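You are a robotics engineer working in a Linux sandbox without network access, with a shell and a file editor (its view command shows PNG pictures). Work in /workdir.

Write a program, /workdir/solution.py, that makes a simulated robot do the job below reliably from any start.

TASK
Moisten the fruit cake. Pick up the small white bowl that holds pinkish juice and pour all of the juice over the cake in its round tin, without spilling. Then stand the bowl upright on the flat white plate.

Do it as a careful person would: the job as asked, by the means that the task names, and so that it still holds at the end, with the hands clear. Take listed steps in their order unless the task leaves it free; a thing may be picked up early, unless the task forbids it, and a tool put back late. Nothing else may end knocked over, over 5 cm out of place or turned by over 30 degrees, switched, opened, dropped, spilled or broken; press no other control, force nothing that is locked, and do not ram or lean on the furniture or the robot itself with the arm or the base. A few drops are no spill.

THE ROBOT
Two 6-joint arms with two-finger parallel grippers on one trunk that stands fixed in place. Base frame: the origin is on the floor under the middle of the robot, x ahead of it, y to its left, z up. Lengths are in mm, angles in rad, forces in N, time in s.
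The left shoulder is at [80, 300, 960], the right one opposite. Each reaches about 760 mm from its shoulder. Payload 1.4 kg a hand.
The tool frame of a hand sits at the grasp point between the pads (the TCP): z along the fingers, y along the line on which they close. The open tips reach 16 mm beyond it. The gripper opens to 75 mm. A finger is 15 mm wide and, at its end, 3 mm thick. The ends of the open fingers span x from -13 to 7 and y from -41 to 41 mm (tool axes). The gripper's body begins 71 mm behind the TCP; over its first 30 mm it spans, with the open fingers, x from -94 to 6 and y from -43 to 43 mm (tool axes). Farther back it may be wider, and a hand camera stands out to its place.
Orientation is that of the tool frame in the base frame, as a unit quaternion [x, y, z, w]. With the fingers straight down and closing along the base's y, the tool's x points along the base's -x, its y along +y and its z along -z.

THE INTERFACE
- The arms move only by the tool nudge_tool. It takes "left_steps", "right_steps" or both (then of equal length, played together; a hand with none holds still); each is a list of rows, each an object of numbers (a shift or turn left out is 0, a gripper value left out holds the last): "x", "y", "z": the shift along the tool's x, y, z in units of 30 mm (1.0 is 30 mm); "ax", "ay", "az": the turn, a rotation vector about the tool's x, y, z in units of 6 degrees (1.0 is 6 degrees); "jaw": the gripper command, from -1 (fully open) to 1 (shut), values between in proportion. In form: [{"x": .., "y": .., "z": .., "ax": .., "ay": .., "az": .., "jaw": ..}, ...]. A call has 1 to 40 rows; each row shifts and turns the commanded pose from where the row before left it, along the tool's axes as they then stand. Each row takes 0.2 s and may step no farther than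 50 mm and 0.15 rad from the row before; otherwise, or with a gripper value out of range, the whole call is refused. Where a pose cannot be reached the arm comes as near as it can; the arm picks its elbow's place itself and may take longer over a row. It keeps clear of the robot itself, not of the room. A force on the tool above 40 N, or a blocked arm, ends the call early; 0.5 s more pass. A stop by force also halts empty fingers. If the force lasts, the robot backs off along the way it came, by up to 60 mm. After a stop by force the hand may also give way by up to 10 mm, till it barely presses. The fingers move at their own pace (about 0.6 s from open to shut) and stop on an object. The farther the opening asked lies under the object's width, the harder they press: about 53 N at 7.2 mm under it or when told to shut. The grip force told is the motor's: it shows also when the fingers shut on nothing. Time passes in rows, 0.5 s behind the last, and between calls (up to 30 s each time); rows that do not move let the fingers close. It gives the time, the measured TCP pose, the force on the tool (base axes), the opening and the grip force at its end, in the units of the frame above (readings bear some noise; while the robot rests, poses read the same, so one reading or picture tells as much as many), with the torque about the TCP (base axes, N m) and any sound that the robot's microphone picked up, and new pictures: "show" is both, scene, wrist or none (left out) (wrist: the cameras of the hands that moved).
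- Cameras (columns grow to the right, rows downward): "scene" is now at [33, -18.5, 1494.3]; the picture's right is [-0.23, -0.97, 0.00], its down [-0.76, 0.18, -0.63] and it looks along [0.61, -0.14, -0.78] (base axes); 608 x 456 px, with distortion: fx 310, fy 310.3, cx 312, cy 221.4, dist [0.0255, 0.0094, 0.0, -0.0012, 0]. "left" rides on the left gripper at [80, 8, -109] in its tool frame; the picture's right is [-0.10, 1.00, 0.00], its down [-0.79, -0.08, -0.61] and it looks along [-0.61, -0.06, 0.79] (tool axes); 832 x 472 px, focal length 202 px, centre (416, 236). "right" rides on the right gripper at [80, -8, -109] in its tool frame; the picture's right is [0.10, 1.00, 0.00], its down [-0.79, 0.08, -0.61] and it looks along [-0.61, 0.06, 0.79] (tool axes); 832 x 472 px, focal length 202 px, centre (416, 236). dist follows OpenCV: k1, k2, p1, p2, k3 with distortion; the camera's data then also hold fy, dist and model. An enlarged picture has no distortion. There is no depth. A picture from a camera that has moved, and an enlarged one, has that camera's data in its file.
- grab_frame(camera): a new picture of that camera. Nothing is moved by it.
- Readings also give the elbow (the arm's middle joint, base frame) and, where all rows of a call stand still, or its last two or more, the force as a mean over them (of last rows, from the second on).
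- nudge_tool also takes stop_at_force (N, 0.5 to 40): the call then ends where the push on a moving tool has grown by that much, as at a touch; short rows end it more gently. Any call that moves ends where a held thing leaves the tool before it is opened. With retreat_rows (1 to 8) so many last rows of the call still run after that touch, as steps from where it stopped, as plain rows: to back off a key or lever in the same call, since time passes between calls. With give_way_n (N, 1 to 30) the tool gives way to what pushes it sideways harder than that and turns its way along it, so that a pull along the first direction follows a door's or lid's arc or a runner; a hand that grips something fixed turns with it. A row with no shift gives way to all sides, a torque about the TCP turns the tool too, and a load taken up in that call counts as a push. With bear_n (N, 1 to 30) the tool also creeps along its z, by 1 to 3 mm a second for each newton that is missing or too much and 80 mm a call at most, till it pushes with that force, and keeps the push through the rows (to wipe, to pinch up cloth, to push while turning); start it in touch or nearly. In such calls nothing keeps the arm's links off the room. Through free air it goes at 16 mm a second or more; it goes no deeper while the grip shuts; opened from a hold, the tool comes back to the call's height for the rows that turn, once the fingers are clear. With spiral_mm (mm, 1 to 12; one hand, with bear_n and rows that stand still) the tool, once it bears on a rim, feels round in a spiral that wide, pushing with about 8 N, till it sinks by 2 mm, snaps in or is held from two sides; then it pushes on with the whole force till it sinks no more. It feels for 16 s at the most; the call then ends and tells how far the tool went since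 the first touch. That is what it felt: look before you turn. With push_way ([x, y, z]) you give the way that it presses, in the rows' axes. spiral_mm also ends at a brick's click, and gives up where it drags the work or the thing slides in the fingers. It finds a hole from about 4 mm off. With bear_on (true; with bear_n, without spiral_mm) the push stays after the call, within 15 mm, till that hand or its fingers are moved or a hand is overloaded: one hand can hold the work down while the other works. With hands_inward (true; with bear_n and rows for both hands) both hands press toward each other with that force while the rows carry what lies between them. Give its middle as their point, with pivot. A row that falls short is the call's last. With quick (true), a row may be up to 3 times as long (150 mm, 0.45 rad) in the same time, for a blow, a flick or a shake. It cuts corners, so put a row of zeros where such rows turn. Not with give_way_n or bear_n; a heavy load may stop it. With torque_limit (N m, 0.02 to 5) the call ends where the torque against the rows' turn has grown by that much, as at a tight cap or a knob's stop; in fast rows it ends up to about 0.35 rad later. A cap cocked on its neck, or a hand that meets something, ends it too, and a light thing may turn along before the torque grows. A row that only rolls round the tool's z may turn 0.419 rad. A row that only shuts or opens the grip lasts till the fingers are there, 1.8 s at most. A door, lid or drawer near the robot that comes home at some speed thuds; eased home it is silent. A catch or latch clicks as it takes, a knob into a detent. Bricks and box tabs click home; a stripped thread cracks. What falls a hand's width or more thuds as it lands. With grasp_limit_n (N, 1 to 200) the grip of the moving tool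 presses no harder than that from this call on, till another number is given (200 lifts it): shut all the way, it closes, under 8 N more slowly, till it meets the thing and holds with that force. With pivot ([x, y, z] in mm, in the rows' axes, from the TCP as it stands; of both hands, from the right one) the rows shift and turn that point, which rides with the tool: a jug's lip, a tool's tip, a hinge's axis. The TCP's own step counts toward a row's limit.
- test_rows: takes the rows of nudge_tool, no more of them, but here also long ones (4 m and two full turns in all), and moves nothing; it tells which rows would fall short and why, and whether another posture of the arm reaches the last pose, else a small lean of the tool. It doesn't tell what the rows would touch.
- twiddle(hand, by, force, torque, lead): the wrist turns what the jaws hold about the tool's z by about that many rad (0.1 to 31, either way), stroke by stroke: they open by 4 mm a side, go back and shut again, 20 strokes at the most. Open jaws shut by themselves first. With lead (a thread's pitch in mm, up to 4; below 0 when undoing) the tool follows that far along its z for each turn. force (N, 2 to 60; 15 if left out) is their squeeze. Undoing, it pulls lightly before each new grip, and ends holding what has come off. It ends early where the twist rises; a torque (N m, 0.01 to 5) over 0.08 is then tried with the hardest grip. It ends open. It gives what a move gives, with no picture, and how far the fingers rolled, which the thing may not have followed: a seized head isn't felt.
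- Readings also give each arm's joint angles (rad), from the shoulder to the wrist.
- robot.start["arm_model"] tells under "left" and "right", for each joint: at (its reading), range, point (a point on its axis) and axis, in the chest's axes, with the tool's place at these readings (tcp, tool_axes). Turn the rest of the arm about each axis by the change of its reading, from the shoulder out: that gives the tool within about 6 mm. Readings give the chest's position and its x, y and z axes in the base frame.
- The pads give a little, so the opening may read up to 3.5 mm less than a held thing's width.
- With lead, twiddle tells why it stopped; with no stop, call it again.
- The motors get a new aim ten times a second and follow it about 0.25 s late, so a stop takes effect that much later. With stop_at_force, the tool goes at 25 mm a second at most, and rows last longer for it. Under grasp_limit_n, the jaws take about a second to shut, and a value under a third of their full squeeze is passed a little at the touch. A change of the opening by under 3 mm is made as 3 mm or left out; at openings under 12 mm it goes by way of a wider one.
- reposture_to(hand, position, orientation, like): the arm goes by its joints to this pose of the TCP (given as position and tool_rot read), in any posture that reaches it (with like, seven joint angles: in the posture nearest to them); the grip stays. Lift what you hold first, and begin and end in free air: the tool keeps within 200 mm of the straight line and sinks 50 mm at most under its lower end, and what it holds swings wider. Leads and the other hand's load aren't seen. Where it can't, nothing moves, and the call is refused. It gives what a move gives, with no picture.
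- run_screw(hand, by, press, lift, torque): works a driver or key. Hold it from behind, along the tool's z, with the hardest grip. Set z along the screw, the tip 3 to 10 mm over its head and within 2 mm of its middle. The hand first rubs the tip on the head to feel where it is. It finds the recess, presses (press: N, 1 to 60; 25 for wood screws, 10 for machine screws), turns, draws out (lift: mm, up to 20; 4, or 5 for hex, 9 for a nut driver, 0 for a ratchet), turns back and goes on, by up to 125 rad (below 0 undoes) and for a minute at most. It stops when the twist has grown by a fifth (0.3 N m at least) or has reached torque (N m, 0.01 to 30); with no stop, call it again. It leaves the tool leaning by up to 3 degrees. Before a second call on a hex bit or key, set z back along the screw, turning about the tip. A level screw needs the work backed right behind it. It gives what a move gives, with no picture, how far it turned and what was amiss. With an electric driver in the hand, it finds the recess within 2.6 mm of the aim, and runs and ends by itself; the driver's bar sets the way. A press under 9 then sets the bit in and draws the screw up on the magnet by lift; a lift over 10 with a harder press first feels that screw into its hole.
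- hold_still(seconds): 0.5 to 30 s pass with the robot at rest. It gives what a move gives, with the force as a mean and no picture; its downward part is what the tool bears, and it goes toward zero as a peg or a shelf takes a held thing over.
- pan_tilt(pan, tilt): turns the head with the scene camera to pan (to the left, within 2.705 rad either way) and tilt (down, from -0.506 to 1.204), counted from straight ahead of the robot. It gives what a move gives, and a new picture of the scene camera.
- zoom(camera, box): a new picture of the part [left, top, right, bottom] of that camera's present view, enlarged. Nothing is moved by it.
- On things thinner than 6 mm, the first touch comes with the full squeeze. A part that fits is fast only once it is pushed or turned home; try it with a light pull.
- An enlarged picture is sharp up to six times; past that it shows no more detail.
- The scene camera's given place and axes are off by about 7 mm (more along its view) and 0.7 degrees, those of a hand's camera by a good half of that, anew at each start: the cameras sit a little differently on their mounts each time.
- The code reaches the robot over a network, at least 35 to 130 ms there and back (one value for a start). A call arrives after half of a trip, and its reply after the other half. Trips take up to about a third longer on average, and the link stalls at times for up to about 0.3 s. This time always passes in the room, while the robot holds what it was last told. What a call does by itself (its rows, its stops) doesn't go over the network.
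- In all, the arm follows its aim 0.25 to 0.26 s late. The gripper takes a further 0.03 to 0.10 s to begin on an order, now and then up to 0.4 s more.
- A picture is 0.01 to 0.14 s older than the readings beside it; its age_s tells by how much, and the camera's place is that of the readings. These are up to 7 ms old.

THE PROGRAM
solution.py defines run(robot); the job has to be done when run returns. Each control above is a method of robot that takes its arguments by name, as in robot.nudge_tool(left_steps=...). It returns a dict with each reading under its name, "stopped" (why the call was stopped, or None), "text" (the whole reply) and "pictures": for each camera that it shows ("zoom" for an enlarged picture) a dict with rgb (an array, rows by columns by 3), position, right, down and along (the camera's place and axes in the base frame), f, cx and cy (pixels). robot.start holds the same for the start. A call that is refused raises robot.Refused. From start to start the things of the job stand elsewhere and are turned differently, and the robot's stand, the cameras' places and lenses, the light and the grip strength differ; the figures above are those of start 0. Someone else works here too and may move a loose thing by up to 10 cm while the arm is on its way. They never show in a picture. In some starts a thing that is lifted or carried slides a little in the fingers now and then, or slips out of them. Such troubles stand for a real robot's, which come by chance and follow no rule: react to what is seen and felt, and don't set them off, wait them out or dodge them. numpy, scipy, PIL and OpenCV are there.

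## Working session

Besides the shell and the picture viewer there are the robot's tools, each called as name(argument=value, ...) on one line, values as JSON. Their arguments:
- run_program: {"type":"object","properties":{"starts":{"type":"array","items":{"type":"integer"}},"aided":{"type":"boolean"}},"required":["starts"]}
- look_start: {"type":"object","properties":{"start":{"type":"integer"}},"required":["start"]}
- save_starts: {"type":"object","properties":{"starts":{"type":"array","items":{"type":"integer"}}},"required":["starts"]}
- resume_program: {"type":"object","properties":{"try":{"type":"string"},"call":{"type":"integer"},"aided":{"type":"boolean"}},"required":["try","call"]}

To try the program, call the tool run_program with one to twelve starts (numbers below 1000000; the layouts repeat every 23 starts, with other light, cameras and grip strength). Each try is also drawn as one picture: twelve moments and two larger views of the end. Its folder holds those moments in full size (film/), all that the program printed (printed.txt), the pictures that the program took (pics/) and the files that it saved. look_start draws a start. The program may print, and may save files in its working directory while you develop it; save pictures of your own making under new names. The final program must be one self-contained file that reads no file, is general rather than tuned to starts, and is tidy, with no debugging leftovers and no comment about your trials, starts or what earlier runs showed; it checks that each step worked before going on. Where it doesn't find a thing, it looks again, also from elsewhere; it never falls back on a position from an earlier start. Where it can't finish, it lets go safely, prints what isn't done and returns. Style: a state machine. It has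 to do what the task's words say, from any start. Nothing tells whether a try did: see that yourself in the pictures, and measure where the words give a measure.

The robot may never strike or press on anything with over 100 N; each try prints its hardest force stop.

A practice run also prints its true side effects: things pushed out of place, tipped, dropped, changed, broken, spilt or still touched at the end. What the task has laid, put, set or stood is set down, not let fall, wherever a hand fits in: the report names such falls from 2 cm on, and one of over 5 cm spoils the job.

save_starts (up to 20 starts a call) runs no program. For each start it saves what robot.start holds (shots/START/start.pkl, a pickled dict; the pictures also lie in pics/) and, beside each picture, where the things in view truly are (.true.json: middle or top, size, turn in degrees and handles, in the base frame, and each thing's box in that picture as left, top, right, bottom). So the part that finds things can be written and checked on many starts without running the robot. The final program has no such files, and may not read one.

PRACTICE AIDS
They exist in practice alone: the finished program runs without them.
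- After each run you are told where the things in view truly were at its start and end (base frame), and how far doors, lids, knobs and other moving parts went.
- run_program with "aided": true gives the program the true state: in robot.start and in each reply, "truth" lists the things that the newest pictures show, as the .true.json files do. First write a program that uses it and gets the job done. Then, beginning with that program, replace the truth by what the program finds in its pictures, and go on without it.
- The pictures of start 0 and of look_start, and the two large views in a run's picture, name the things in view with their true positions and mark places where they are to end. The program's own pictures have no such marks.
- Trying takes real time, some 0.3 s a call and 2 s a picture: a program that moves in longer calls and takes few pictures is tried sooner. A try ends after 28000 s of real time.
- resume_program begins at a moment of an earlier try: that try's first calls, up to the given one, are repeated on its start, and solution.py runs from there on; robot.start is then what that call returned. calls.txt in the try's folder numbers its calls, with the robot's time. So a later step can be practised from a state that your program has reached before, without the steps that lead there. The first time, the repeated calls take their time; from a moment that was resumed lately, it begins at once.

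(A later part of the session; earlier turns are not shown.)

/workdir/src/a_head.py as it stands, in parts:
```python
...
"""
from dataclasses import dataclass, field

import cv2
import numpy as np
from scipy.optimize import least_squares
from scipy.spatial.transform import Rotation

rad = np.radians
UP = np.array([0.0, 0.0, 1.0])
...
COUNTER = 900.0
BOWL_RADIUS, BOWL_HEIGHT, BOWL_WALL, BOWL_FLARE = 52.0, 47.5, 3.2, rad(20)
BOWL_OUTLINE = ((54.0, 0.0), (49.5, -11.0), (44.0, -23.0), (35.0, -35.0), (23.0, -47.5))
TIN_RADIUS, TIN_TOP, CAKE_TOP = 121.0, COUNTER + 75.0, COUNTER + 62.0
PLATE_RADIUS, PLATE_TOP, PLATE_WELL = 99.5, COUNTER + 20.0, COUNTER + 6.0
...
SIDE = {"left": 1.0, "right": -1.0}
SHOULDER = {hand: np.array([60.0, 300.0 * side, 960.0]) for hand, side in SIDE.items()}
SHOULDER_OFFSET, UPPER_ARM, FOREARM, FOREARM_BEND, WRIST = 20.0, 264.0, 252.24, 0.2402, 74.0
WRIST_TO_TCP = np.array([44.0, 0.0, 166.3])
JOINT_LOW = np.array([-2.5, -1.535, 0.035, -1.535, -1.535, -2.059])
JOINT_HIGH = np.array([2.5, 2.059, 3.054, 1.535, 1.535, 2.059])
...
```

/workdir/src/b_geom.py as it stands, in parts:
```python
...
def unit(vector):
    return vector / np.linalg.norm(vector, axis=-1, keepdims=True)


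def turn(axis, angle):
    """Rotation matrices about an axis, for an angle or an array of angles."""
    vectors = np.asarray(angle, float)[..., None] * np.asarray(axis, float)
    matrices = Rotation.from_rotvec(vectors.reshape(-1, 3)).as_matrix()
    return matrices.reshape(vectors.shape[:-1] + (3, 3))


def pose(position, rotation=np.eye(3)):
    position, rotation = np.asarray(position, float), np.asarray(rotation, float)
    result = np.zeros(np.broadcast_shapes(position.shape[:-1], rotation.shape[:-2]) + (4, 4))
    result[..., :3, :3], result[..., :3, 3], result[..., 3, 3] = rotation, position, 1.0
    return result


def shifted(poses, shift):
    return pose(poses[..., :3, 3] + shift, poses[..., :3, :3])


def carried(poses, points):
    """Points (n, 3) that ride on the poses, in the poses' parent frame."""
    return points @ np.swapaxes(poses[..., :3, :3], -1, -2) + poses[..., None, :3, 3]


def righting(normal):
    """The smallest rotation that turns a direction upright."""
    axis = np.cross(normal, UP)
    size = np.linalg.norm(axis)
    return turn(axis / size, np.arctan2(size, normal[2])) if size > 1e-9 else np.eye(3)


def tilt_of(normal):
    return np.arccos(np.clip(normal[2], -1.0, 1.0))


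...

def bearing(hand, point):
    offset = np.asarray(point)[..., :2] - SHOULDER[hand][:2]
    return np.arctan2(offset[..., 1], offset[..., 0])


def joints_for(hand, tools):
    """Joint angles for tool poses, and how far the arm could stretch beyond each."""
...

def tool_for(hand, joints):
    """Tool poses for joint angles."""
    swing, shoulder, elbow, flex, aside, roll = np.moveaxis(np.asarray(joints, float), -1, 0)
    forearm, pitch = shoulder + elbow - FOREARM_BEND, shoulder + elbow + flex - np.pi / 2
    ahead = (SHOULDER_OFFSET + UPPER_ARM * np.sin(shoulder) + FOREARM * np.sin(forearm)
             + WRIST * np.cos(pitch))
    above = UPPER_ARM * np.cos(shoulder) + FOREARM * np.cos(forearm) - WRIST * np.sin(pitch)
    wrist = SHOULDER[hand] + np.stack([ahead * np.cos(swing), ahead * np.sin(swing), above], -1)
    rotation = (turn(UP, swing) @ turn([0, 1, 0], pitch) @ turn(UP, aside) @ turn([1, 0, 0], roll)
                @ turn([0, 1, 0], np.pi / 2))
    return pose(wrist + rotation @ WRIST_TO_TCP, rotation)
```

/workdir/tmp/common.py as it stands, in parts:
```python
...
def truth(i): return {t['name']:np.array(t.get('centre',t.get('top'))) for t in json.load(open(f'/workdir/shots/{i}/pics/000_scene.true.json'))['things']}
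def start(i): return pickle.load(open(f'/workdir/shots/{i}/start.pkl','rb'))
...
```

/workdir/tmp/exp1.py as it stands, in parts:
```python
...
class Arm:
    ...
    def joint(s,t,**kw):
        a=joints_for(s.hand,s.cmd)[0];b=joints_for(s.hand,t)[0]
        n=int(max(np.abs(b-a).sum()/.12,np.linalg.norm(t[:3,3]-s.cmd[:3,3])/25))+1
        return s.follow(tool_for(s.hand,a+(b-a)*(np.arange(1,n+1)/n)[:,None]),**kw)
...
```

View /workdir/tmp/o.png

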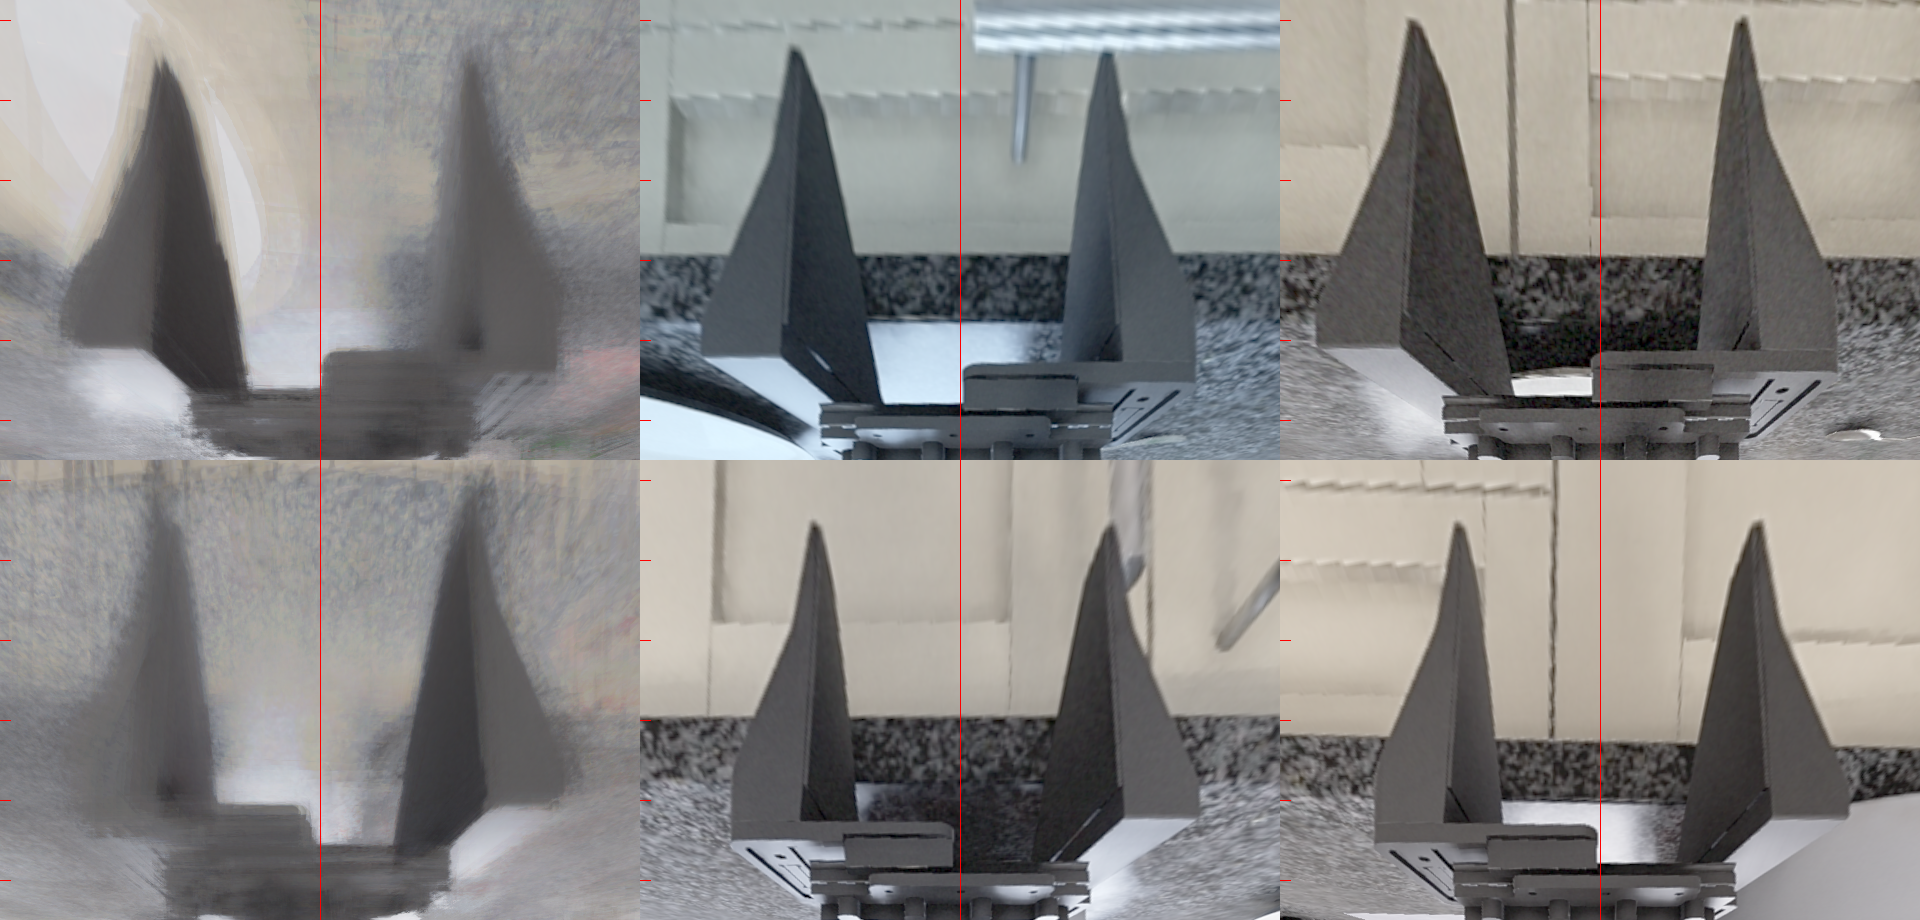

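```bash
cd /workdir/src; cat > c_plan.py <<'E'


# ---------------------------------------------------------------- planning

GRIP_OPENING = 44.0
GRIP_LEANS = rad([30, 40, 46, 50, 54, 57, 60])
GRIP_SKEWS = rad([0, 14, 28, 40])
TIP_DEPTH = 19.0
POUR_TILT = rad(100)
CARRY_HEIGHT = TIN_TOP + BOWL_HEIGHT + 25.0
YAWS = rad(np.arange(0.0, 360.0, 5.0))
BARRED = 100.0
RELAY_COST = 4.0


@dataclass
class Layout:
    """Where the things stand: the middles of their rims, and points of other things."""
    bowl: np.ndarray
    tin: np.ndarray
    plate: np.ndarray
    clutter: np.ndarray

    def solids(self):
        """The tin, the plate and the counter as upright cylinders (middle, radius, top)."""
        return [(self.tin, TIN_RADIUS, TIN_TOP), (self.plate, PLATE_RADIUS, PLATE_TOP),
                (self.plate, np.inf, COUNTER)]


@dataclass
class Plan:
    hand: str
    grip: np.ndarray
    skew: float
    yaw: float
    pours: bool
    cost: float


def wall_grip(lean, inner_finger):
    """The tool in the bowl's frame: pads flat on the wall, leaning along it, camera below."""
    down_wall = np.array([-np.sin(BOWL_FLARE), 0.0, -np.cos(BOWL_FLARE)])
    y = inner_finger * np.array([-np.cos(BOWL_FLARE), 0.0, np.sin(BOWL_FLARE)])
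    z = np.cos(lean) * down_wall - np.sin(lean) * np.cross(y, down_wall)
    depth = TIP_DEPTH - FINGER_TIP[2] * np.cos(lean) - FINGER_TIP[0] * np.sin(lean)
    return pose(np.array([BOWL_RADIUS, 0.0, 0.0]) + depth * down_wall, np.c_[np.cross(y, z), y, z])


def skewed(grip, skew):
    """The grip turned toward the bowl's middle. It reaches farther; shutting draws the bowl in."""
    return pose(grip[:3, 3], turn(UP, skew * np.sign(grip[1, 2])) @ grip[:3, :3])


def hand_balls(hand, opening):
    """Balls (x, y, z, radius) in the tool's frame that stand for the hand, its camera first."""
    side, half = SIDE[hand], opening / 2
    balls = [(87, 9 * side, -118, 16), (45, 5 * side, -120, 8), (-44, 0, -115, 36),
             (-44, 0, -166, 42)]
    for y in (-1, 1):
        balls += [(0, y * (half + 2), 4, 2), (0, y * (half + 5), -25, 6),
                  (-2, y * (half + 12), -62, 10), (-86, y * (half + 12), -62, 10),
                  (-8, y * 38, -84, 15), (-80, y * 38, -84, 15)]
    return np.array(balls, float)


BOWL_BALLS = np.array([(r * np.cos(a), r * np.sin(a), z, 0.0) for r, z in BOWL_OUTLINE
                       for a in rad(np.arange(0, 360, 30))])


def gap(poses, balls, solids):
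    """For each pose, the least distance of the balls that ride on it from the solids."""
    points = carried(poses, balls[:, :3])
    least = np.inf
    for middle, radius, top in solids:
        beside = np.hypot(points[..., 0] - middle[0], points[..., 1] - middle[1]) - radius
        above = points[..., 2] - top
        least = np.minimum(least, np.hypot(np.maximum(beside, 0), np.maximum(above, 0))
                           + np.minimum(np.maximum(beside, above), 0))
    return (least - balls[:, 3]).min(-1)


def clutter_distance(points, layout):
    """How far points lie, seen from above, from the nearest other thing."""
    if not len(layout.clutter):
        return np.full(points.shape[:-1], np.inf)
    return cKDTree(layout.clutter).query(points[..., :2])[0]


def shortfall(value, least, ample):
    """A cost that is 0 from `ample` on, 1 at `least` and over BARRED below that."""
    return np.maximum((ample - value) / (ample - least), 0) ** 2 + BARRED * (value < least)


def arm_cost(hand, tools):
    joints, spare = joints_for(hand, tools)
    margin = np.minimum(joints - JOINT_LOW, JOINT_HIGH - joints) - [0, 0, 0, 0, 0.25, 0]
    return 3 * shortfall(spare, 3.0, 30.0) + shortfall(margin.min(-1), 0.08, 0.35)


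def hand_cost(hand, tools, layout, opening, least=5.0):
    clear = gap(tools, hand_balls(hand, opening), layout.solids()[:2])
    low = gap(tools, hand_balls(hand, opening), layout.solids()[2:])
    return (arm_cost(hand, tools) + 2 * shortfall(clear, least, least + 15.0)
            + 2 * shortfall(low, least, least + 20.0))


def standing_costs(hand, grip, rim, layout):
    """For each of YAWS, the cost of taking or leaving a bowl that stands with its rim there."""
    tools = pose(rim, turn(UP, YAWS)) @ grip
    camera = carried(tools, hand_balls(hand, 0.0)[:1, :3])[:, 0]
    grazes = (clutter_distance(camera, layout) < 35.0) & (camera[:, 2] < COUNTER + 42.0)
    askew = joints_for(hand, tools)[0][:, 4]
    return hand_cost(hand, tools, layout, GRIP_OPENING) + 4.0 * grazes + 0.5 * askew**2


def pour_bowls(point, lip, yaw, swing, tilts):
    """Bowl poses that tip over the rim at the angle `lip`, which stays low above `point`."""
    lip, yaw, swing, tilts = np.broadcast_arrays(lip, yaw, swing, tilts)
    rotation = (turn(UP, yaw + swing * tilts / POUR_TILT + lip) @ turn([0, 1, 0], tilts)
                @ turn(UP, -lip))
    spout = BOWL_RADIUS * np.stack([np.cos(lip), np.sin(lip), np.zeros_like(lip)], -1)
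    radii, heights = np.array(BOWL_OUTLINE).T
    lowest = (heights * np.cos(tilts[..., None]) - radii * np.sin(tilts[..., None])).min(-1)
    position = point - (rotation @ spout[..., None])[..., 0]
    position[..., 2] = CARRY_HEIGHT - BOWL_HEIGHT - lowest
    return pose(position, rotation)


def best_pour(hand, grip, layout):
    """The cheapest way to empty the bowl over the cake: (cost, arguments of pour_bowls)."""
    lip, yaw, swing = (a.ravel() for a in np.meshgrid(
        rad([120, 150, 180, 210, 240]), YAWS[::3], rad([-60, -30, 0, 30, 60])))
    tilts = np.linspace(0, POUR_TILT, 7)
    nearer = unit((SHOULDER[hand] - layout.tin) * [1, 1, 0])
    best = (np.inf, None)
    for offset in (0.0, 16.0, 32.0):
        if (offset / 25.0) ** 2 > best[0]:
            break
        point = layout.tin + offset * nearer
        tools = pour_bowls(point, lip[:, None], yaw[:, None], swing[:, None], tilts) @ grip
        costs = (hand_cost(hand, tools, layout, BOWL_WALL, least=20.0).max(-1)
                 + 0.3 * swing**2 + 0.5 * (lip - np.pi) ** 2 + (offset / 25.0) ** 2
                 + 0.2 * (joints_for(hand, tools)[0][..., 4] ** 2).max(-1))
        k = np.argmin(costs)
        if costs[k] < best[0]:
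            best = (costs[k], (point, lip[k], yaw[k], swing[k]))
    return best


def best_standing(hand, grip, rim, layout):
    """The cheapest way to stand the bowl with its rim there: (cost, pose of the bowl)."""
    costs = standing_costs(hand, grip, rim, layout)
    return costs.min(), pose(rim, turn(UP, YAWS[np.argmin(costs)]))


def best_on_plate(hand, grip, layout):
    """The cheapest way to stand the bowl on the plate: (cost, pose of the bowl)."""
    nearer = unit((SHOULDER[hand] - layout.plate) * [1, 1, 0])
    rim = np.r_[layout.plate[:2], PLATE_WELL + BOWL_HEIGHT]
    options = [(offset / 10.0, *best_standing(hand, grip, rim + offset * nearer, layout))
               for offset in (0.0, 6.0, 12.0)]
    return min(((extra + cost, bowl) for extra, cost, bowl in options), key=lambda o: o[0])


def relay_spot(layout):
    """A bare spot of the counter, between the things, that both hands reach well."""
    shares = np.array([(a, b, 1 - a - b) for a in np.linspace(0, 1, 31)
                       for b in np.linspace(0, 1 - a, 31)])
    spots = shares @ np.array([layout.bowl, layout.tin, layout.plate])
    spots[:, 2] = COUNTER + BOWL_HEIGHT

    def distance(point):
        return np.linalg.norm((spots - point)[:, :2], axis=1)

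    farthest = np.maximum(distance(SHOULDER["left"]), distance(SHOULDER["right"]))
    costs = (shortfall(distance(layout.tin) - TIN_RADIUS - BOWL_RADIUS, 25.0, 90.0)
             + shortfall(distance(layout.plate) - PLATE_RADIUS - BOWL_RADIUS, 15.0, 55.0)
             + shortfall(clutter_distance(spots, layout) - BOWL_RADIUS, 5.0, 40.0)
             + (np.maximum(farthest - 580.0, 0) / 70.0) ** 2)
    return spots[np.argmin(costs)] if costs.min() < BARRED else None


def best_plan(layout, poured, former=None):
    """Choose the hand and the grip, and whether that grip also pours. None if nothing serves."""
    spot = relay_spot(layout)
    picks = []
    for hand, finger, lean in product(SIDE, (1, -1), GRIP_LEANS):
        grip = wall_grip(lean, finger)
        costs = np.array([standing_costs(hand, skewed(grip, skew), layout.bowl, layout)
                          + 8.0 * skew for skew in GRIP_SKEWS])
        skew, yaw = np.unravel_index(np.argmin(costs), costs.shape)
        cost = costs.min() + (lean - rad(46)) ** 2
        if former and (hand != former.hand or grip[1, 2] * former.grip[1, 2] < 0):
            cost += 1.0
        picks.append(Plan(hand, grip, GRIP_SKEWS[skew], YAWS[yaw], False, cost))
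    best = Plan("", None, 0.0, 0.0, False, BARRED)
    for pick in sorted(picks, key=lambda plan: plan.cost):
        if pick.cost >= best.cost:
            break
        relay = BARRED
        if spot is not None:
            relay = RELAY_COST + best_standing(pick.hand, pick.grip, spot, layout)[0]
        finish = min(relay, best_on_plate(pick.hand, pick.grip, layout)[0])
        if not poured and pick.cost + finish < best.cost:
            finish += best_pour(pick.hand, pick.grip, layout)[0]
            pick.pours = finish < relay + 1.0
            finish = min(finish, relay + 1.0)
        pick.cost += finish
        best = min(best, pick, key=lambda plan: plan.cost)
    return best if best.grip is not None else None


def climb(hand, grip, bowl, layout, height):
    """Bowl poses from `bowl` up to a height, drawing in where the reach or the tin asks for it."""
    sideways = disc(9.0, 3.0)
    path = [bowl]
    while path[-1][2, 3] < height - 0.5:
        bowls = shifted(path[-1], sideways + UP * min(10.0, height - path[-1][2, 3]))
        costs = (hand_cost(hand, bowls @ grip, layout, BOWL_WALL) + 0.01 * (sideways**2).sum(1)
                 + shortfall(gap(bowls, BOWL_BALLS, layout.solids()[:1]), 4.0, 28.0))
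        path.append(bowls[np.argmin(costs)])
    return np.array(path)


def sweep(hand, first, last):
    """Poses from one to another, going round the shoulder."""
    ends = np.array([first, last])
    offsets = ends[:, :3, 3] - SHOULDER[hand]
    angles, radii = bearing(hand, ends[:, :3, 3]), np.linalg.norm(offsets[:, :2], axis=1)
    local = turn(UP, -angles) @ ends[:, :3, :3]
    share = np.linspace(0, 1, 25)
    angle, radius, height = (np.interp(share, [0, 1], v) for v in (angles, radii, offsets[:, 2]))
    twist = Rotation.from_matrix(local[1] @ local[0].T).as_rotvec()
    return pose(SHOULDER[hand] + np.c_[radius * np.cos(angle), radius * np.sin(angle), height],
                turn(UP, angle) @ turn(twist, share) @ local[0])


def hidden_share(hand, tools, eye, points):
    """For each tool pose, the share of its points that the arm hides from an eye."""
    joints = joints_for(hand, tools)[0]
    elbow, wrist = arm_points(hand, joints)
    links = [elbow + share * (wrist - elbow) for share in np.linspace(0, 1, 7)]
    links.append(carried(tools, np.array([[-105.0, 0.0, -166.0]]))[:, 0])
    balls = hand_balls(hand, BOWL_WALL)
    middles = np.concatenate([np.stack(links, 1), carried(tools, balls[:, :3])], 1) - eye
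    radii = np.r_[np.full(len(links), 62.0), balls[:, 3] + 14.0]
    rays = unit(points - eye)
    off = np.linalg.norm(np.cross(middles[:, None], rays[:, :, None]), axis=-1)
    return (off < radii).any(-1).mean(-1)


def best_showing(hand, grip, bowl, layout, eye):
    """A pose near `bowl` in which the eye sees the bowl's bottom past the arm, or None."""
    options = []
    for shift, yaw in product(disc(90.0, 45.0), rad(np.arange(-75, 76, 15))):
        position = bowl[:3, 3] + shift + 12.0 * UP
        sight = unit(eye - position)
        tipped = turn(unit(np.cross(UP, sight)), max(tilt_of(sight) - rad(25), 0.0))
        options.append((pose(position, tipped @ turn(UP, yaw) @ bowl[:3, :3]),
                        (shift @ shift) / 150.0**2 + 0.2 * yaw**2))
    bowls, costs = (np.array(column) for column in zip(*options))
    bottom = np.r_[circle(30.0, 8) - 35.0 * UP, circle(52.0, 8)]
    costs = (costs + hand_cost(hand, bowls @ grip, layout, BOWL_WALL, least=20.0)
             + 6 * hidden_share(hand, bowls @ grip, eye, carried(bowls, bottom)))
    for k in np.argsort(costs)[:10]:
        way = sweep(hand, bowl, bowls[k]) @ grip
        if costs[k] < 5.0 and hand_cost(hand, way, layout, BOWL_WALL, least=15.0).max() < BARRED:
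            return bowls[k]
    return None
E
python3 - <<'E'
import re
h=open('a_head.py').read()
h=h.replace("from dataclasses import dataclass, field\n","from dataclasses import dataclass\nfrom itertools import product\n").replace("from scipy.spatial.transform","from scipy.spatial import cKDTree\nfrom scipy.spatial.transform")
h+="FINGER_TIP = np.array([6.0, 0.0, 9.5])\n"
open('a_head.py','w').write(h)
g=open('b_geom.py').read()
g=g[:g.index('def tool_for')]+'''def arm_points(hand, joints):
    """The places of the elbow and of the first wrist joint."""
    swing, shoulder, elbow = np.moveaxis(joints[..., :3], -1, 0)
    ahead = np.stack([np.cos(swing), np.sin(swing), np.zeros_like(swing)], -1)

    def link(length, angle):
        return length * (np.sin(angle)[..., None] * ahead + np.cos(angle)[..., None] * UP)

    middle = SHOULDER[hand] + SHOULDER_OFFSET * ahead + link(UPPER_ARM, shoulder)
    return middle, middle + link(FOREARM, shoulder + elbow - FOREARM_BEND)


def tool_for(hand, joints):
    """Tool poses for joint angles."""
    swing, shoulder, elbow, flex, aside, roll = np.moveaxis(joints, -1, 0)
    wrist = turn(UP, swing) @ turn([0, 1, 0], shoulder + elbow + flex - np.pi / 2)
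    rotation = wrist @ turn(UP, aside) @ turn([1, 0, 0], roll) @ turn([0, 1, 0], np.pi / 2)
    return pose(arm_points(hand, joints)[1] + WRIST * wrist[..., 0] + rotation @ WRIST_TO_TCP,
                rotation)
'''
s=open('d_see.py').read()
a=s.index('def circle(');b=s.index('def outward(')
g=g.replace('def bearing(',s[a:b]+'def bearing(')
open('b_geom.py','w').write(g)
E
cat > d_see.py <<'E'


# ---------------------------------------------------------------- seeing

class View:
    """A white-balanced picture with its camera, whose told pose is moved by `correction`."""

    def __init__(self, picture, correction=np.eye(4)):
        rgb = np.asarray(picture["rgb"], np.float32)
        darkest, brightest = rgb.min(-1), rgb.max(-1)
        neutral = (darkest > 0.68 * brightest) & (darkest > 30) & (brightest < 250)
        cast = np.ones(3, np.float32)
        if neutral.mean() > 0.05:
            cast = np.median(rgb[neutral] / rgb[neutral].mean(-1, keepdims=True), axis=0)
        self.rgb = rgb / cast
        self.level = np.log(self.rgb.min(-1) + 25.0)
        self.size = np.array(rgb.shape[1::-1], float)
        self.position = carried(correction, np.array([picture["position"]], float))[0]
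        self.axes = np.array([picture[k] for k in ("right", "down", "along")]) @ correction[:3, :3].T
        self.focal = np.array([picture["f"], picture.get("fy", picture["f"])], float)
        self.centre = np.array([picture["cx"], picture["cy"]], float)
        self.distortion = np.asarray(picture.get("dist", np.zeros(5)), float)

    def project(self, points):
        local = (points - self.position) @ self.axes.T
        x, y = np.moveaxis(local[..., :2] / np.maximum(local[..., 2:], 1.0), -1, 0)
        k1, k2, p1, p2, k3 = self.distortion
        rr = np.minimum(x * x + y * y, 4.0)
        swell = 1 + rr * (k1 + rr * (k2 + rr * k3))
        bent = np.stack([x * swell + 2 * p1 * x * y + p2 * (rr + 2 * x * x),
                         y * swell + 2 * p2 * x * y + p1 * (rr + 2 * y * y)], -1)
        return bent * self.focal + self.centre

    def scale(self, points):
        """Pixels per mm at points."""
        return self.focal[0] / np.maximum((points - self.position) @ self.axes[2], 20.0)

    def shows(self, pixels):
        return np.all((pixels > 2) & (pixels < self.size - 3), -1)

    def colours(self, points):
        return sample(self.rgb, self.project(points))

    def smooth(self, blur):
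        return cv2.GaussianBlur(self.level, (0, 0), blur)

    def slopes(self, blur):
        """The gradient of the picture's level, smoothed over so many pixels."""
        return np.dstack(np.gradient(self.smooth(blur))[::-1]) * np.float32(blur)

    def box(self, point, radius):
        """A box of the picture's shape that holds a ball round the point."""
        half = np.minimum(radius * self.scale(point) * self.size / self.size[1], self.size / 2)
        middle = np.clip(self.project(point), half, self.size - half)
        return [int(round(v)) for v in np.r_[middle - half, middle + half]]

    def at_height(self, point, height):
        """The point on the same line of sight that lies at that height."""
        ray = point - self.position
        return self.position + ray * (height - self.position[2]) / ray[2]


def sample(image, pixels):
    """The image's values at pixels of any shape; 0 outside."""
    count = pixels[..., 0].size
    where = np.zeros((-(-count // 1024) * 1024, 2), np.float32)
    where[:count] = np.clip(pixels.reshape(-1, 2), -1e4, 1e4)
    values = cv2.remap(image, where.reshape(-1, 1024, 2), None, cv2.INTER_LINEAR)
    values = values.reshape((-1,) + image.shape[2:])[:count]
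    return values.reshape(pixels.shape[:-1] + image.shape[2:])


def outward(loop):
    """Outward unit normals of closed, convex loops of pixels."""
    along = np.roll(loop, -1, -2) - np.roll(loop, 1, -2)
    normals = along[..., ::-1] * [1, -1] / (np.linalg.norm(along, axis=-1, keepdims=True) + 1e-9)
    side = np.sign(((loop - loop.mean(-2, keepdims=True)) * normals).sum((-1, -2)))
    return normals * side[..., None, None]


def edge_match(slopes, pixels, normals):
    """From -1 to 1: how plainly the picture darkens along each normal."""
    slope = sample(slopes, pixels)
    size = np.linalg.norm(slope, axis=-1)
    agreement = -(slope * normals).sum(-1) / (size + 1e-6)
    return agreement**3 * size / (size + 0.03)


def ring_scores(view, middles, rim, blur):
    """How well a rim, bright within, matches the picture at each of these middles."""
    loops = view.project(middles[:, None] + rim)
    return edge_match(view.slopes(blur), loops, outward(loops)).mean(-1)


def peaks(points, scores, apart, count):
    """The best-scoring points that lie at least so far apart."""
    scores, found = scores.copy(), []
    while len(found) < count and scores.max() > -np.inf:
        found.append(points[np.argmax(scores)])
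        scores[np.linalg.norm(points - found[-1], axis=1) < apart] = -np.inf
    return found


def fit_edges(view, outline, start, spread, reaches, either_way=False):
    """Fit parameters so that `outline(parameters)`, pixels and normals, lies on edges.

    The picture darkens along the normals, unless `either_way`. `spread` tells how far each
    parameter is expected from its start, `reaches` how far to look in each round. Gives the
    parameters and the share of the outline that edges bear out.
    """
    values = start = np.array(start, float)
    for reach in reaches:
        pixels, normals = outline(values)
        steps = np.arange(-reach, reach + 0.25, 0.5)
        slope = sample(view.slopes(max(0.9, reach / 6.0)),
                       pixels[:, None] + steps[:, None] * normals[:, None])
        fall = -(slope * normals[:, None]).sum(-1)
        fall = np.abs(fall) if either_way else np.maximum(fall, 0)
        fall = fall**3 / ((slope**2).sum(-1) + 1e-9)
        best = np.argmax(fall * (1 - 0.7 * (steps / reach) ** 2), 1)
        strength = fall[np.arange(len(best)), best] * view.shows(pixels)
        weight = np.sqrt(strength / (strength + 0.03))
        found = pixels + steps[best, None] * normals

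        def misfit(trial):
            across = ((outline(trial)[0] - found) * normals).sum(-1) / max(0.6, reach / 5.0)
            return np.r_[weight * np.sign(across) * np.sqrt(np.log1p(across**2)),
                         (trial - start) / spread]

        values = least_squares(misfit, values, x_scale=spread, max_nfev=25).x
    off = np.abs(((outline(values)[0] - found) * normals).sum(-1))
    return values, np.mean((off < 1.3) & (strength > 0.012))


@dataclass
class Ring:
    middle: np.ndarray
    normal: np.ndarray
    support: float


def fit_ring(view, middle, radius, spread, reach, normal=UP):
    """Fit a rounded rim near a first guess; `spread` is the guess's error in place and tilt."""
    rim = circle(radius, 120) @ righting(normal)

    def tilted(values):
        return turn([values[3], values[4], 0.0], 1.0)

    def outline(values):
        points = values[:3] + rim @ tilted(values).T
        pixels = view.project(points)
        normals = outward(pixels)
        return pixels + normals * RIM_BEAD * view.scale(points)[:, None], normals

    reaches = [reach, reach, 0.6 * reach + 1, 0.3 * reach + 2, 3.0, 2.5]
    values, support = fit_edges(view, outline, np.r_[middle, 0, 0], np.repeat(spread, [3, 2]),
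                                reaches)
    return Ring(values[:3], tilted(values) @ normal, support)


def seek_ring(view, middle, radius, search, rise, tilt, normal=UP):
    """Find a rim up to `search` beside and `rise` above or below where it is expected."""
    step = max(search / 12.0, 3.0)
    lifts = np.arange(-(rise // step), rise // step + 1) * step
    middles = (middle + disc(search, step)[:, None] + lifts[:, None] * UP).reshape(-1, 3)
    blur = float(np.clip(0.5 * step * view.scale(middle), 1.5, 4.0))
    scores = ring_scores(view, middles, circle(radius + RIM_BEAD, 48) @ righting(normal), blur)
    rings = [fit_ring(view, guess, radius, (20.0, tilt), 3.0 * blur, normal)
             for guess in peaks(middles, scores, 3 * step, 3)]
    return max(rings, key=lambda ring: ring.support)


def juicy(colours, least):
    """Whether colours have the orange-pink hue of the juice and the cake, rather than red."""
    red, green, blue = np.moveaxis(colours, -1, 0)
    return (red - green > least * (red + 15.0)) & (green - blue > 0.09 * (red - blue))


def grey(colours):
    return colours.min(-1) > 0.8 * colours.max(-1)


def work_area(height, step):
    """A grid over the part of the counter that the hands can reach."""
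    ahead, left = np.meshgrid(np.arange(260.0, 880.0, step), np.arange(-560.0, 560.0, step))
    return np.c_[ahead.ravel(), left.ravel(), np.full(ahead.size, height)]


def find_tin(view):
    """The tin: a thin, bright rim round the orange of the cake."""
    cake = juicy(cv2.GaussianBlur(view.rgb, (0, 0), 1.3), 0.17).astype(np.float32)
    ridge = np.tanh((view.smooth(0.7) - view.smooth(1.8)) / 0.06)

    def share(image, middles, points):
        return sample(image, view.project(middles[:, None] + points)).mean(-1)

    crust = disc(104.0, 13.0) - (TIN_TOP - CAKE_TOP) * UP
    middles = work_area(TIN_TOP, 12.0)
    middles = middles[np.argmax(share(cake, middles, crust))] + disc(75.0, 2.5)
    filled, rim = share(cake, middles, crust), share(ridge, middles, circle(TIN_RADIUS - 2.0, 72))
    k = np.argmax(rim + 2 * filled - 2 * share(cake, middles, circle(TIN_RADIUS + 6.0, 36)))
    return middles[k] if filled[k] > 0.3 and rim[k] > 0.15 else None


def find_plate(view):
    """The plate: a round, evenly white disc of its size."""
    middles = work_area(PLATE_TOP, 6.0)
    scores = ring_scores(view, middles, circle(PLATE_RADIUS, 40), 1.6)
    best = (0.0, None)
    for guess in peaks(middles, scores, 60.0, 5):
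        ring = fit_ring(view, guess, PLATE_RADIUS - RIM_BEAD, (8.0, 0.01), 4.0)
        within = view.colours(ring.middle + np.r_[circle(72.0, 36), circle(88.0, 36)])
        around = np.percentile(view.colours(ring.middle + circle(115.0, 36)).min(-1), 40)
        white = np.mean(grey(within) & (within.min(-1) > max(1.5 * around, 0.6 * whiteness(view))))
        if min(ring.support, white) > 0.5 and ring.support + white > best[0]:
            best = (ring.support + white, view.at_height(ring.middle, PLATE_TOP))
    return best[1]


def whiteness(view):
    """How bright white things come out in this picture."""
    return np.percentile(view.rgb[::4, ::4].min(-1), 96)


def white_wall(view, ring):
    """The share of a bowl's far inner wall that is as white as china."""
    away = unit((ring.middle - view.position) * [1, 1, 0])
    wall = np.r_[circle(47.0, 36) - 7 * UP, circle(44.0, 36) - 15 * UP]
    colours = view.colours(ring.middle + wall[wall @ away > -10.0])
    return np.mean(grey(colours) & (colours.min(-1) > 0.5 * whiteness(view)))


def bowl_guesses(view, count):
    """Likely places of the bowl's rim: bright rings of its size, white within."""
    middles = work_area(COUNTER + BOWL_HEIGHT, 6.0)
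    scores = ring_scores(view, middles, circle(BOWL_RADIUS + RIM_BEAD, 40), 1.5)
    rings = [fit_ring(view, guess, BOWL_RADIUS, (4.0, 0.01), 3.0)
             for guess in peaks(middles, scores, 40.0, 8)]
    rings.sort(key=lambda ring: -ring.support - white_wall(view, ring))
    return [ring.middle for ring in rings[:count]]


def juice_share(view, ring):
    """The share of the bowl's opening through which juice shows."""
    return np.mean(juicy(view.colours(ring.middle + disc(46.0, 1.5) @ righting(ring.normal)), 0.1))


def find_clutter(view, bowl, tin, plate):
    """Points of the counter that other things cover: they are coloured or white, not dark stone."""
    points = work_area(COUNTER + 5.0, 6.0)
    colours = sample(cv2.GaussianBlur(view.rgb, (0, 0), 1.0), view.project(points))
    covered = (np.ptp(colours, axis=-1) > 0.25 * colours.max(-1) + 8.0)
    for middle, radius in ((bowl, BOWL_RADIUS), (tin, TIN_RADIUS), (plate, PLATE_RADIUS)):
        seen_at = view.at_height(middle, COUNTER + 5.0)
        covered &= np.linalg.norm(points - seen_at, axis=1) > 1.15 * radius
    return points[covered, :2]


def mount_error(view, tool, opening):
    """How the hand's camera sits off its told place (tool axes), from its dark fingertips."""
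    tips = FINGER_TIP + np.array([[0, -opening / 2, 0], [0, opening / 2, 0]])
    expected = view.project(carried(tool, tips))
    reach = int(13.0 * view.scale(tool[:3, 3]))
    seen = []
    for column, row in np.round(expected).astype(int):
        patch = view.smooth(1.0)[row - reach:row + 2 * reach, column - reach:column + reach]
        dark, bright = np.percentile(patch, 4), np.percentile(patch, 70)
        count, labels = cv2.connectedComponents(np.uint8(patch < (dark + 1.5 * bright) / 2.5))
        finger = np.bincount(labels[-1], minlength=2)[1:].argmax() + 1
        rows, columns = np.nonzero(labels == finger)
        if bright - dark < 0.4 or len(rows) == 0 or rows.min() == 0:
            return None
        seen.append((column - reach + columns[rows <= rows.min() + 2].mean(),
                     row - reach + rows.min()))

    def misfit(error):
        return np.r_[(view.project(carried(tool, tips - error)) - seen).ravel()
                     / (0.6 * view.scale(tool[:3, 3])), error / 3.0]

    fit = least_squares(misfit, np.zeros(3))
    return fit.x if fit.cost < 15.0 else None


def bowl_silhouette(view, bowl):
    """Evenly spaced points (bowl's frame) of the bowl's outline in this view."""
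    points = np.concatenate([circle(r, 48) + z * UP for r, z in BOWL_OUTLINE])
    pixels = view.project(carried(bowl, points))
    hull = cv2.convexHull(pixels.astype(np.float32), returnPoints=False)[:, 0]
    hull = np.r_[hull, hull[0]]
    way = np.r_[0, np.cumsum(np.linalg.norm(np.diff(pixels[hull], axis=0), axis=1))]
    marks = np.linspace(0, way[-1], 100, endpoint=False)
    return np.stack([np.interp(marks, way, column) for column in points[hull].T], -1)


def fit_held_bowl(view, tool, grip):
    """The grip as it truly is, from the held bowl's outline: (tool in bowl's frame, support)."""
    def bowl_at(values):
        return tool @ pose(values[:3], turn(values[3:], 1.0)) @ np.linalg.inv(grip)

    def outline_for(points):
        def outline(values):
            pixels = view.project(carried(bowl_at(values), points))
            return pixels, outward(pixels)
        return outline

    slopes = view.slopes(2.0)
    slides = [np.array([x, 0, z, 0, twist, 0.0]) for twist, x, z in product(
        rad(np.arange(-28, 29, 3.5)), np.arange(-9, 10, 3), np.arange(-9, 10, 3))]
    scores = [np.abs(edge_match(slopes, *outline_for(bowl_silhouette(view, bowl_at(v)))(v))).mean()
              - 0.002 * np.linalg.norm(v[:3]) - 0.1 * abs(v[4]) for v in slides]
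    values = slides[int(np.argmax(scores))]
    for reaches in ([7.0, 5.0], [4.0, 3.0], [2.5]):
        values, support = fit_edges(view, outline_for(bowl_silhouette(view, bowl_at(values))), values,
                                    np.array([2.0, 1.5, 2.0, 0.04, 0.06, 0.04]), reaches, True)
    return np.linalg.inv(bowl_at(values)) @ tool, support
E
sed -i 's/^TIN_RADIUS, TIN_TOP, CAKE_TOP = .*/RIM_BEAD = 1.6\nTIN_RADIUS, TIN_TOP, CAKE_TOP = 121.0, COUNTER + 75.0, COUNTER + 52.0/' a_head.py
cd ..; cat > tmp/t2.py <<'E'
exec(open('tmp/common.py').read())
for i in range(40):
    T=truth(i);v=View(start(i)['pictures']['scene'])
    t0=time.time()
    tin=find_tin(v);pl=find_plate(v);g=bowl_guesses(v,3)
    f=lambda r,n:None if r is None else f"{(r-T[n])[:2]}"
    o=''
    if i<23:
        L=Layout(np.r_[T['small bowl'][:2],947.5],T['cake tin']*1.,T['side plate']*1.,None);L.clutter=find_clutter(v,g[0],L.tin,L.plate)
        t1=time.time();p=best_plan(L,False)
        o=(p.hand,round(np.degrees(np.arcsin(p.grip[1,2]))),round(np.degrees(p.skew)),round(np.degrees(p.yaw)),bool(p.pours),round(float(p.cost),2),relay_spot(L),round(time.time()-t1,1)) if p else None
    print(i,'tin',f(tin,'cake tin'),'plate',f(pl,'side plate'),'bowl',f(g[0],'small bowl'),round(time.time()-t0,1),o)
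E
python3 tmp/t2.py
```

```text
0 tin [-0.5  0. ] plate [-2.8 -3.5] bowl [-5.  -2.2] 2.4 ('right', 50, 0, 280, True, 0.55, array([487.7, -35.6, 947.5]), 0.5)
1 tin [ 9. -5.] plate [ 5.6 -0.5] bowl [ 1.9 -1.1] 1.8 ('right', -54, 0, 145, True, 0.6, array([624. ,   0.3, 947.5]), 0.1)
2 tin [ 7. 10.] plate [ 38.7 224.8] bowl [6.2 7.2] 1.9 ('left', 50, 0, 225, True, 0.83, array([534. ,  41.1, 947.5]), 0.3)
3 tin [-6.5 10.5] plate [-3.7  7.5] bowl [-11.9   7.6] 1.9 ('right', -46, 0, 145, True, 0.56, array([459.1,  -2.3, 947.5]), 0.4)
4 tin [ 2.5 -6.5] plate [-1.7 -5.9] bowl [-5.9 -5.3] 1.9 ('right', -50, 0, 145, True, 0.54, array([519.8, -13.6, 947.5]), 0.4)
5 tin [9. 9.] plate [6.1 5.8] bowl [2.4 6.3] 2.0 ('right', 54, 0, 280, True, 1.08, array([590.5,   4. , 947.5]), 0.5)
6 tin [-6.  2.] plate [-3.8  4.1] bowl [-15.1   0.7] 2.0 ('left', 50, 0, 225, True, 0.75, array([534.4, 100. , 947.5]), 0.3)
7 tin [-18.5 -12. ] plate [-17.8 -10.9] bowl [-24.4 -10.8] 1.9 ('right', 50, 0, 280, True, 0.54, array([452.1, -34. , 947.5]), 0.4)
8 tin [6.5 8. ] plate [ 7.7 12.7] bowl [ 4.7 10. ] 1.9 ('right', -50, 0, 140, True, 0.57, array([481. , -12.3, 947.5]), 0.3)
9 tin [  6.5 -25.5] plate [ 326.6 -255. ] bowl [  2.2 -23. ] 2.1 ('right', -60, 0, 135, True, 3.11, array([542.1,  76.8, 947.5]), 0.5)
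10 tin [0.  0.5] plate [-2.2  6.6] bowl [-6.4  4.1] 2.1 ('right', 50, 0, 265, True, 0.58, array([476.9,   3.1, 947.5]), 0.5)
11 tin [10.5  1.5] plate [5.8 8.6] bowl [-2.5  6. ] 2.0 ('right', 46, 0, 280, True, 0.56, array([406.5,   2.7, 947.5]), 0.4)
12 tin [-7.5  9. ] plate [-5.7 10.1] bowl [-8.2  8.6] 2.0 ('right', -57, 0, 145, True, 1.23, array([597.8,  28.3, 947.5]), 0.4)
13 tin [ 2.5 -1. ] plate [-2.3  3.1] bowl [-12.   -0.2] 2.0 ('right', -50, 0, 145, True, 0.66, array([517.5,  -9.6, 947.5]), 0.5)
14 tin [-3.5  9. ] plate [3.2 4.8] bowl [-4.8  3.5] 1.7 ('left', 60, 14, 205, False, 10.94, array([542.2,  22.2, 947.5]), 0.2)
15 tin [  9.5 -12. ] plate [12.5 -9.8] bowl [  8.3 -11.8] 1.9 ('left', 50, 0, 225, False, 5.01, array([579.5,  43.5, 947.5]), 0.4)
16 tin [-16.5   6. ] plate [-13.2   6.3] bowl [-21.7   5.3] 1.9 ('right', -50, 0, 145, True, 0.55, array([484. , -21.3, 947.5]), 0.4)
17 tin [-3.5 21.5] plate [-2.6 19.1] bowl [-7.9 18.7] 2.1 ('right', -46, 0, 150, True, 0.55, array([475.5,   3.5, 947.5]), 0.4)
18 tin [-12.  21.] plate [-3.4  3.8] bowl [-9.6  5.9] 1.9 ('right', 46, 0, 280, True, 0.56, array([396. ,  10.9, 947.5]), 0.4)
19 tin [13.5  1.5] plate [10.1  1.1] bowl [5.7 0.8] 1.8 ('right', -54, 0, 145, True, 0.57, array([540.6,  40.8, 947.5]), 0.3)
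20 tin [ 0.5 -0.5] plate [-0.5  0. ] bowl [-2.9 -0.7] 1.6 ('left', 60, 0, 215, True, 3.63, array([563.2,  30.1, 947.5]), 0.1)
21 tin [10. -2.] plate [ 3.1 -4.7] bowl [-0.5 -2.6] 2.0 ('right', -54, 0, 135, True, 0.57, array([527.3,  26. , 947.5]), 0.4)
22 tin [ 7.5 -2. ] plate [ 2.9 -1.7] bowl [ 1.  -0.8] 1.8 ('right', -50, 0, 140, True, 0.55, array([457.3,  25.3, 947.5]), 0.3)
23 tin [-7.5  0. ] plate [0.1 1.1] bowl [-10.6  -1.2] 1.6 
24 tin [1.5 4.5] plate [1.5 6.2] bowl [-1.2  6.1] 1.5 
25 tin [  9.5 -14. ] plate [ 348.  -200.5] bowl [  6.1 -12.7] 1.5 
26 tin [  5.5 -13.5] plate [  4.9 -15.4] bowl [ -2.6 -14. ] 1.6 
27 tin [-2.  3.] plate [-5.6 -7.2] bowl [-7.7 -2.1] 1.5 
28 tin [ 2.  -0.5] plate [ 3.5 -2.4] bowl [-2. -2.] 1.5 
29 tin [-3.5 -0.5] plate [-3.3 -4.4] bowl [-6.6 -3.7] 1.6 
30 tin [-2.   4.5] plate [-1.9  0.4] bowl [-10.1   2.2] 1.5 
31 tin [-15.   1.] plate [-14.5  -6.4] bowl [-18.2  -3.6] 1.6 
32 tin [ 6.5 -3.5] plate [ 329.4 -239.8] bowl [ 5.  -3.2] 1.7 
33 tin [ 22. -14.] plate [5.7 0.3] bowl [ 0.7 -4.6] 1.8 
34 tin [13.  -5.5] plate [18.7  2.5] bowl [ 5.6 -1.5] 1.6 
35 tin [-14.5   1.5] plate [-9.2 -0.7] bowl [-14.6  -2.2] 1.6 
36 tin [0.  3.5] plate [-2.9 -4.5] bowl [-6.  -1.1] 1.6 
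37 tin [ 8.5 -8. ] plate [ 1.2 -3.4] bowl [ 2.1 -4. ] 1.6 
38 tin [5. 0.] plate [5.8 2.8] bowl [0.5 1. ] 1.6 
39 tin [-7. 11.] plate [ 4.  12.4] bowl [-9.5  8.9] 1.7 
```

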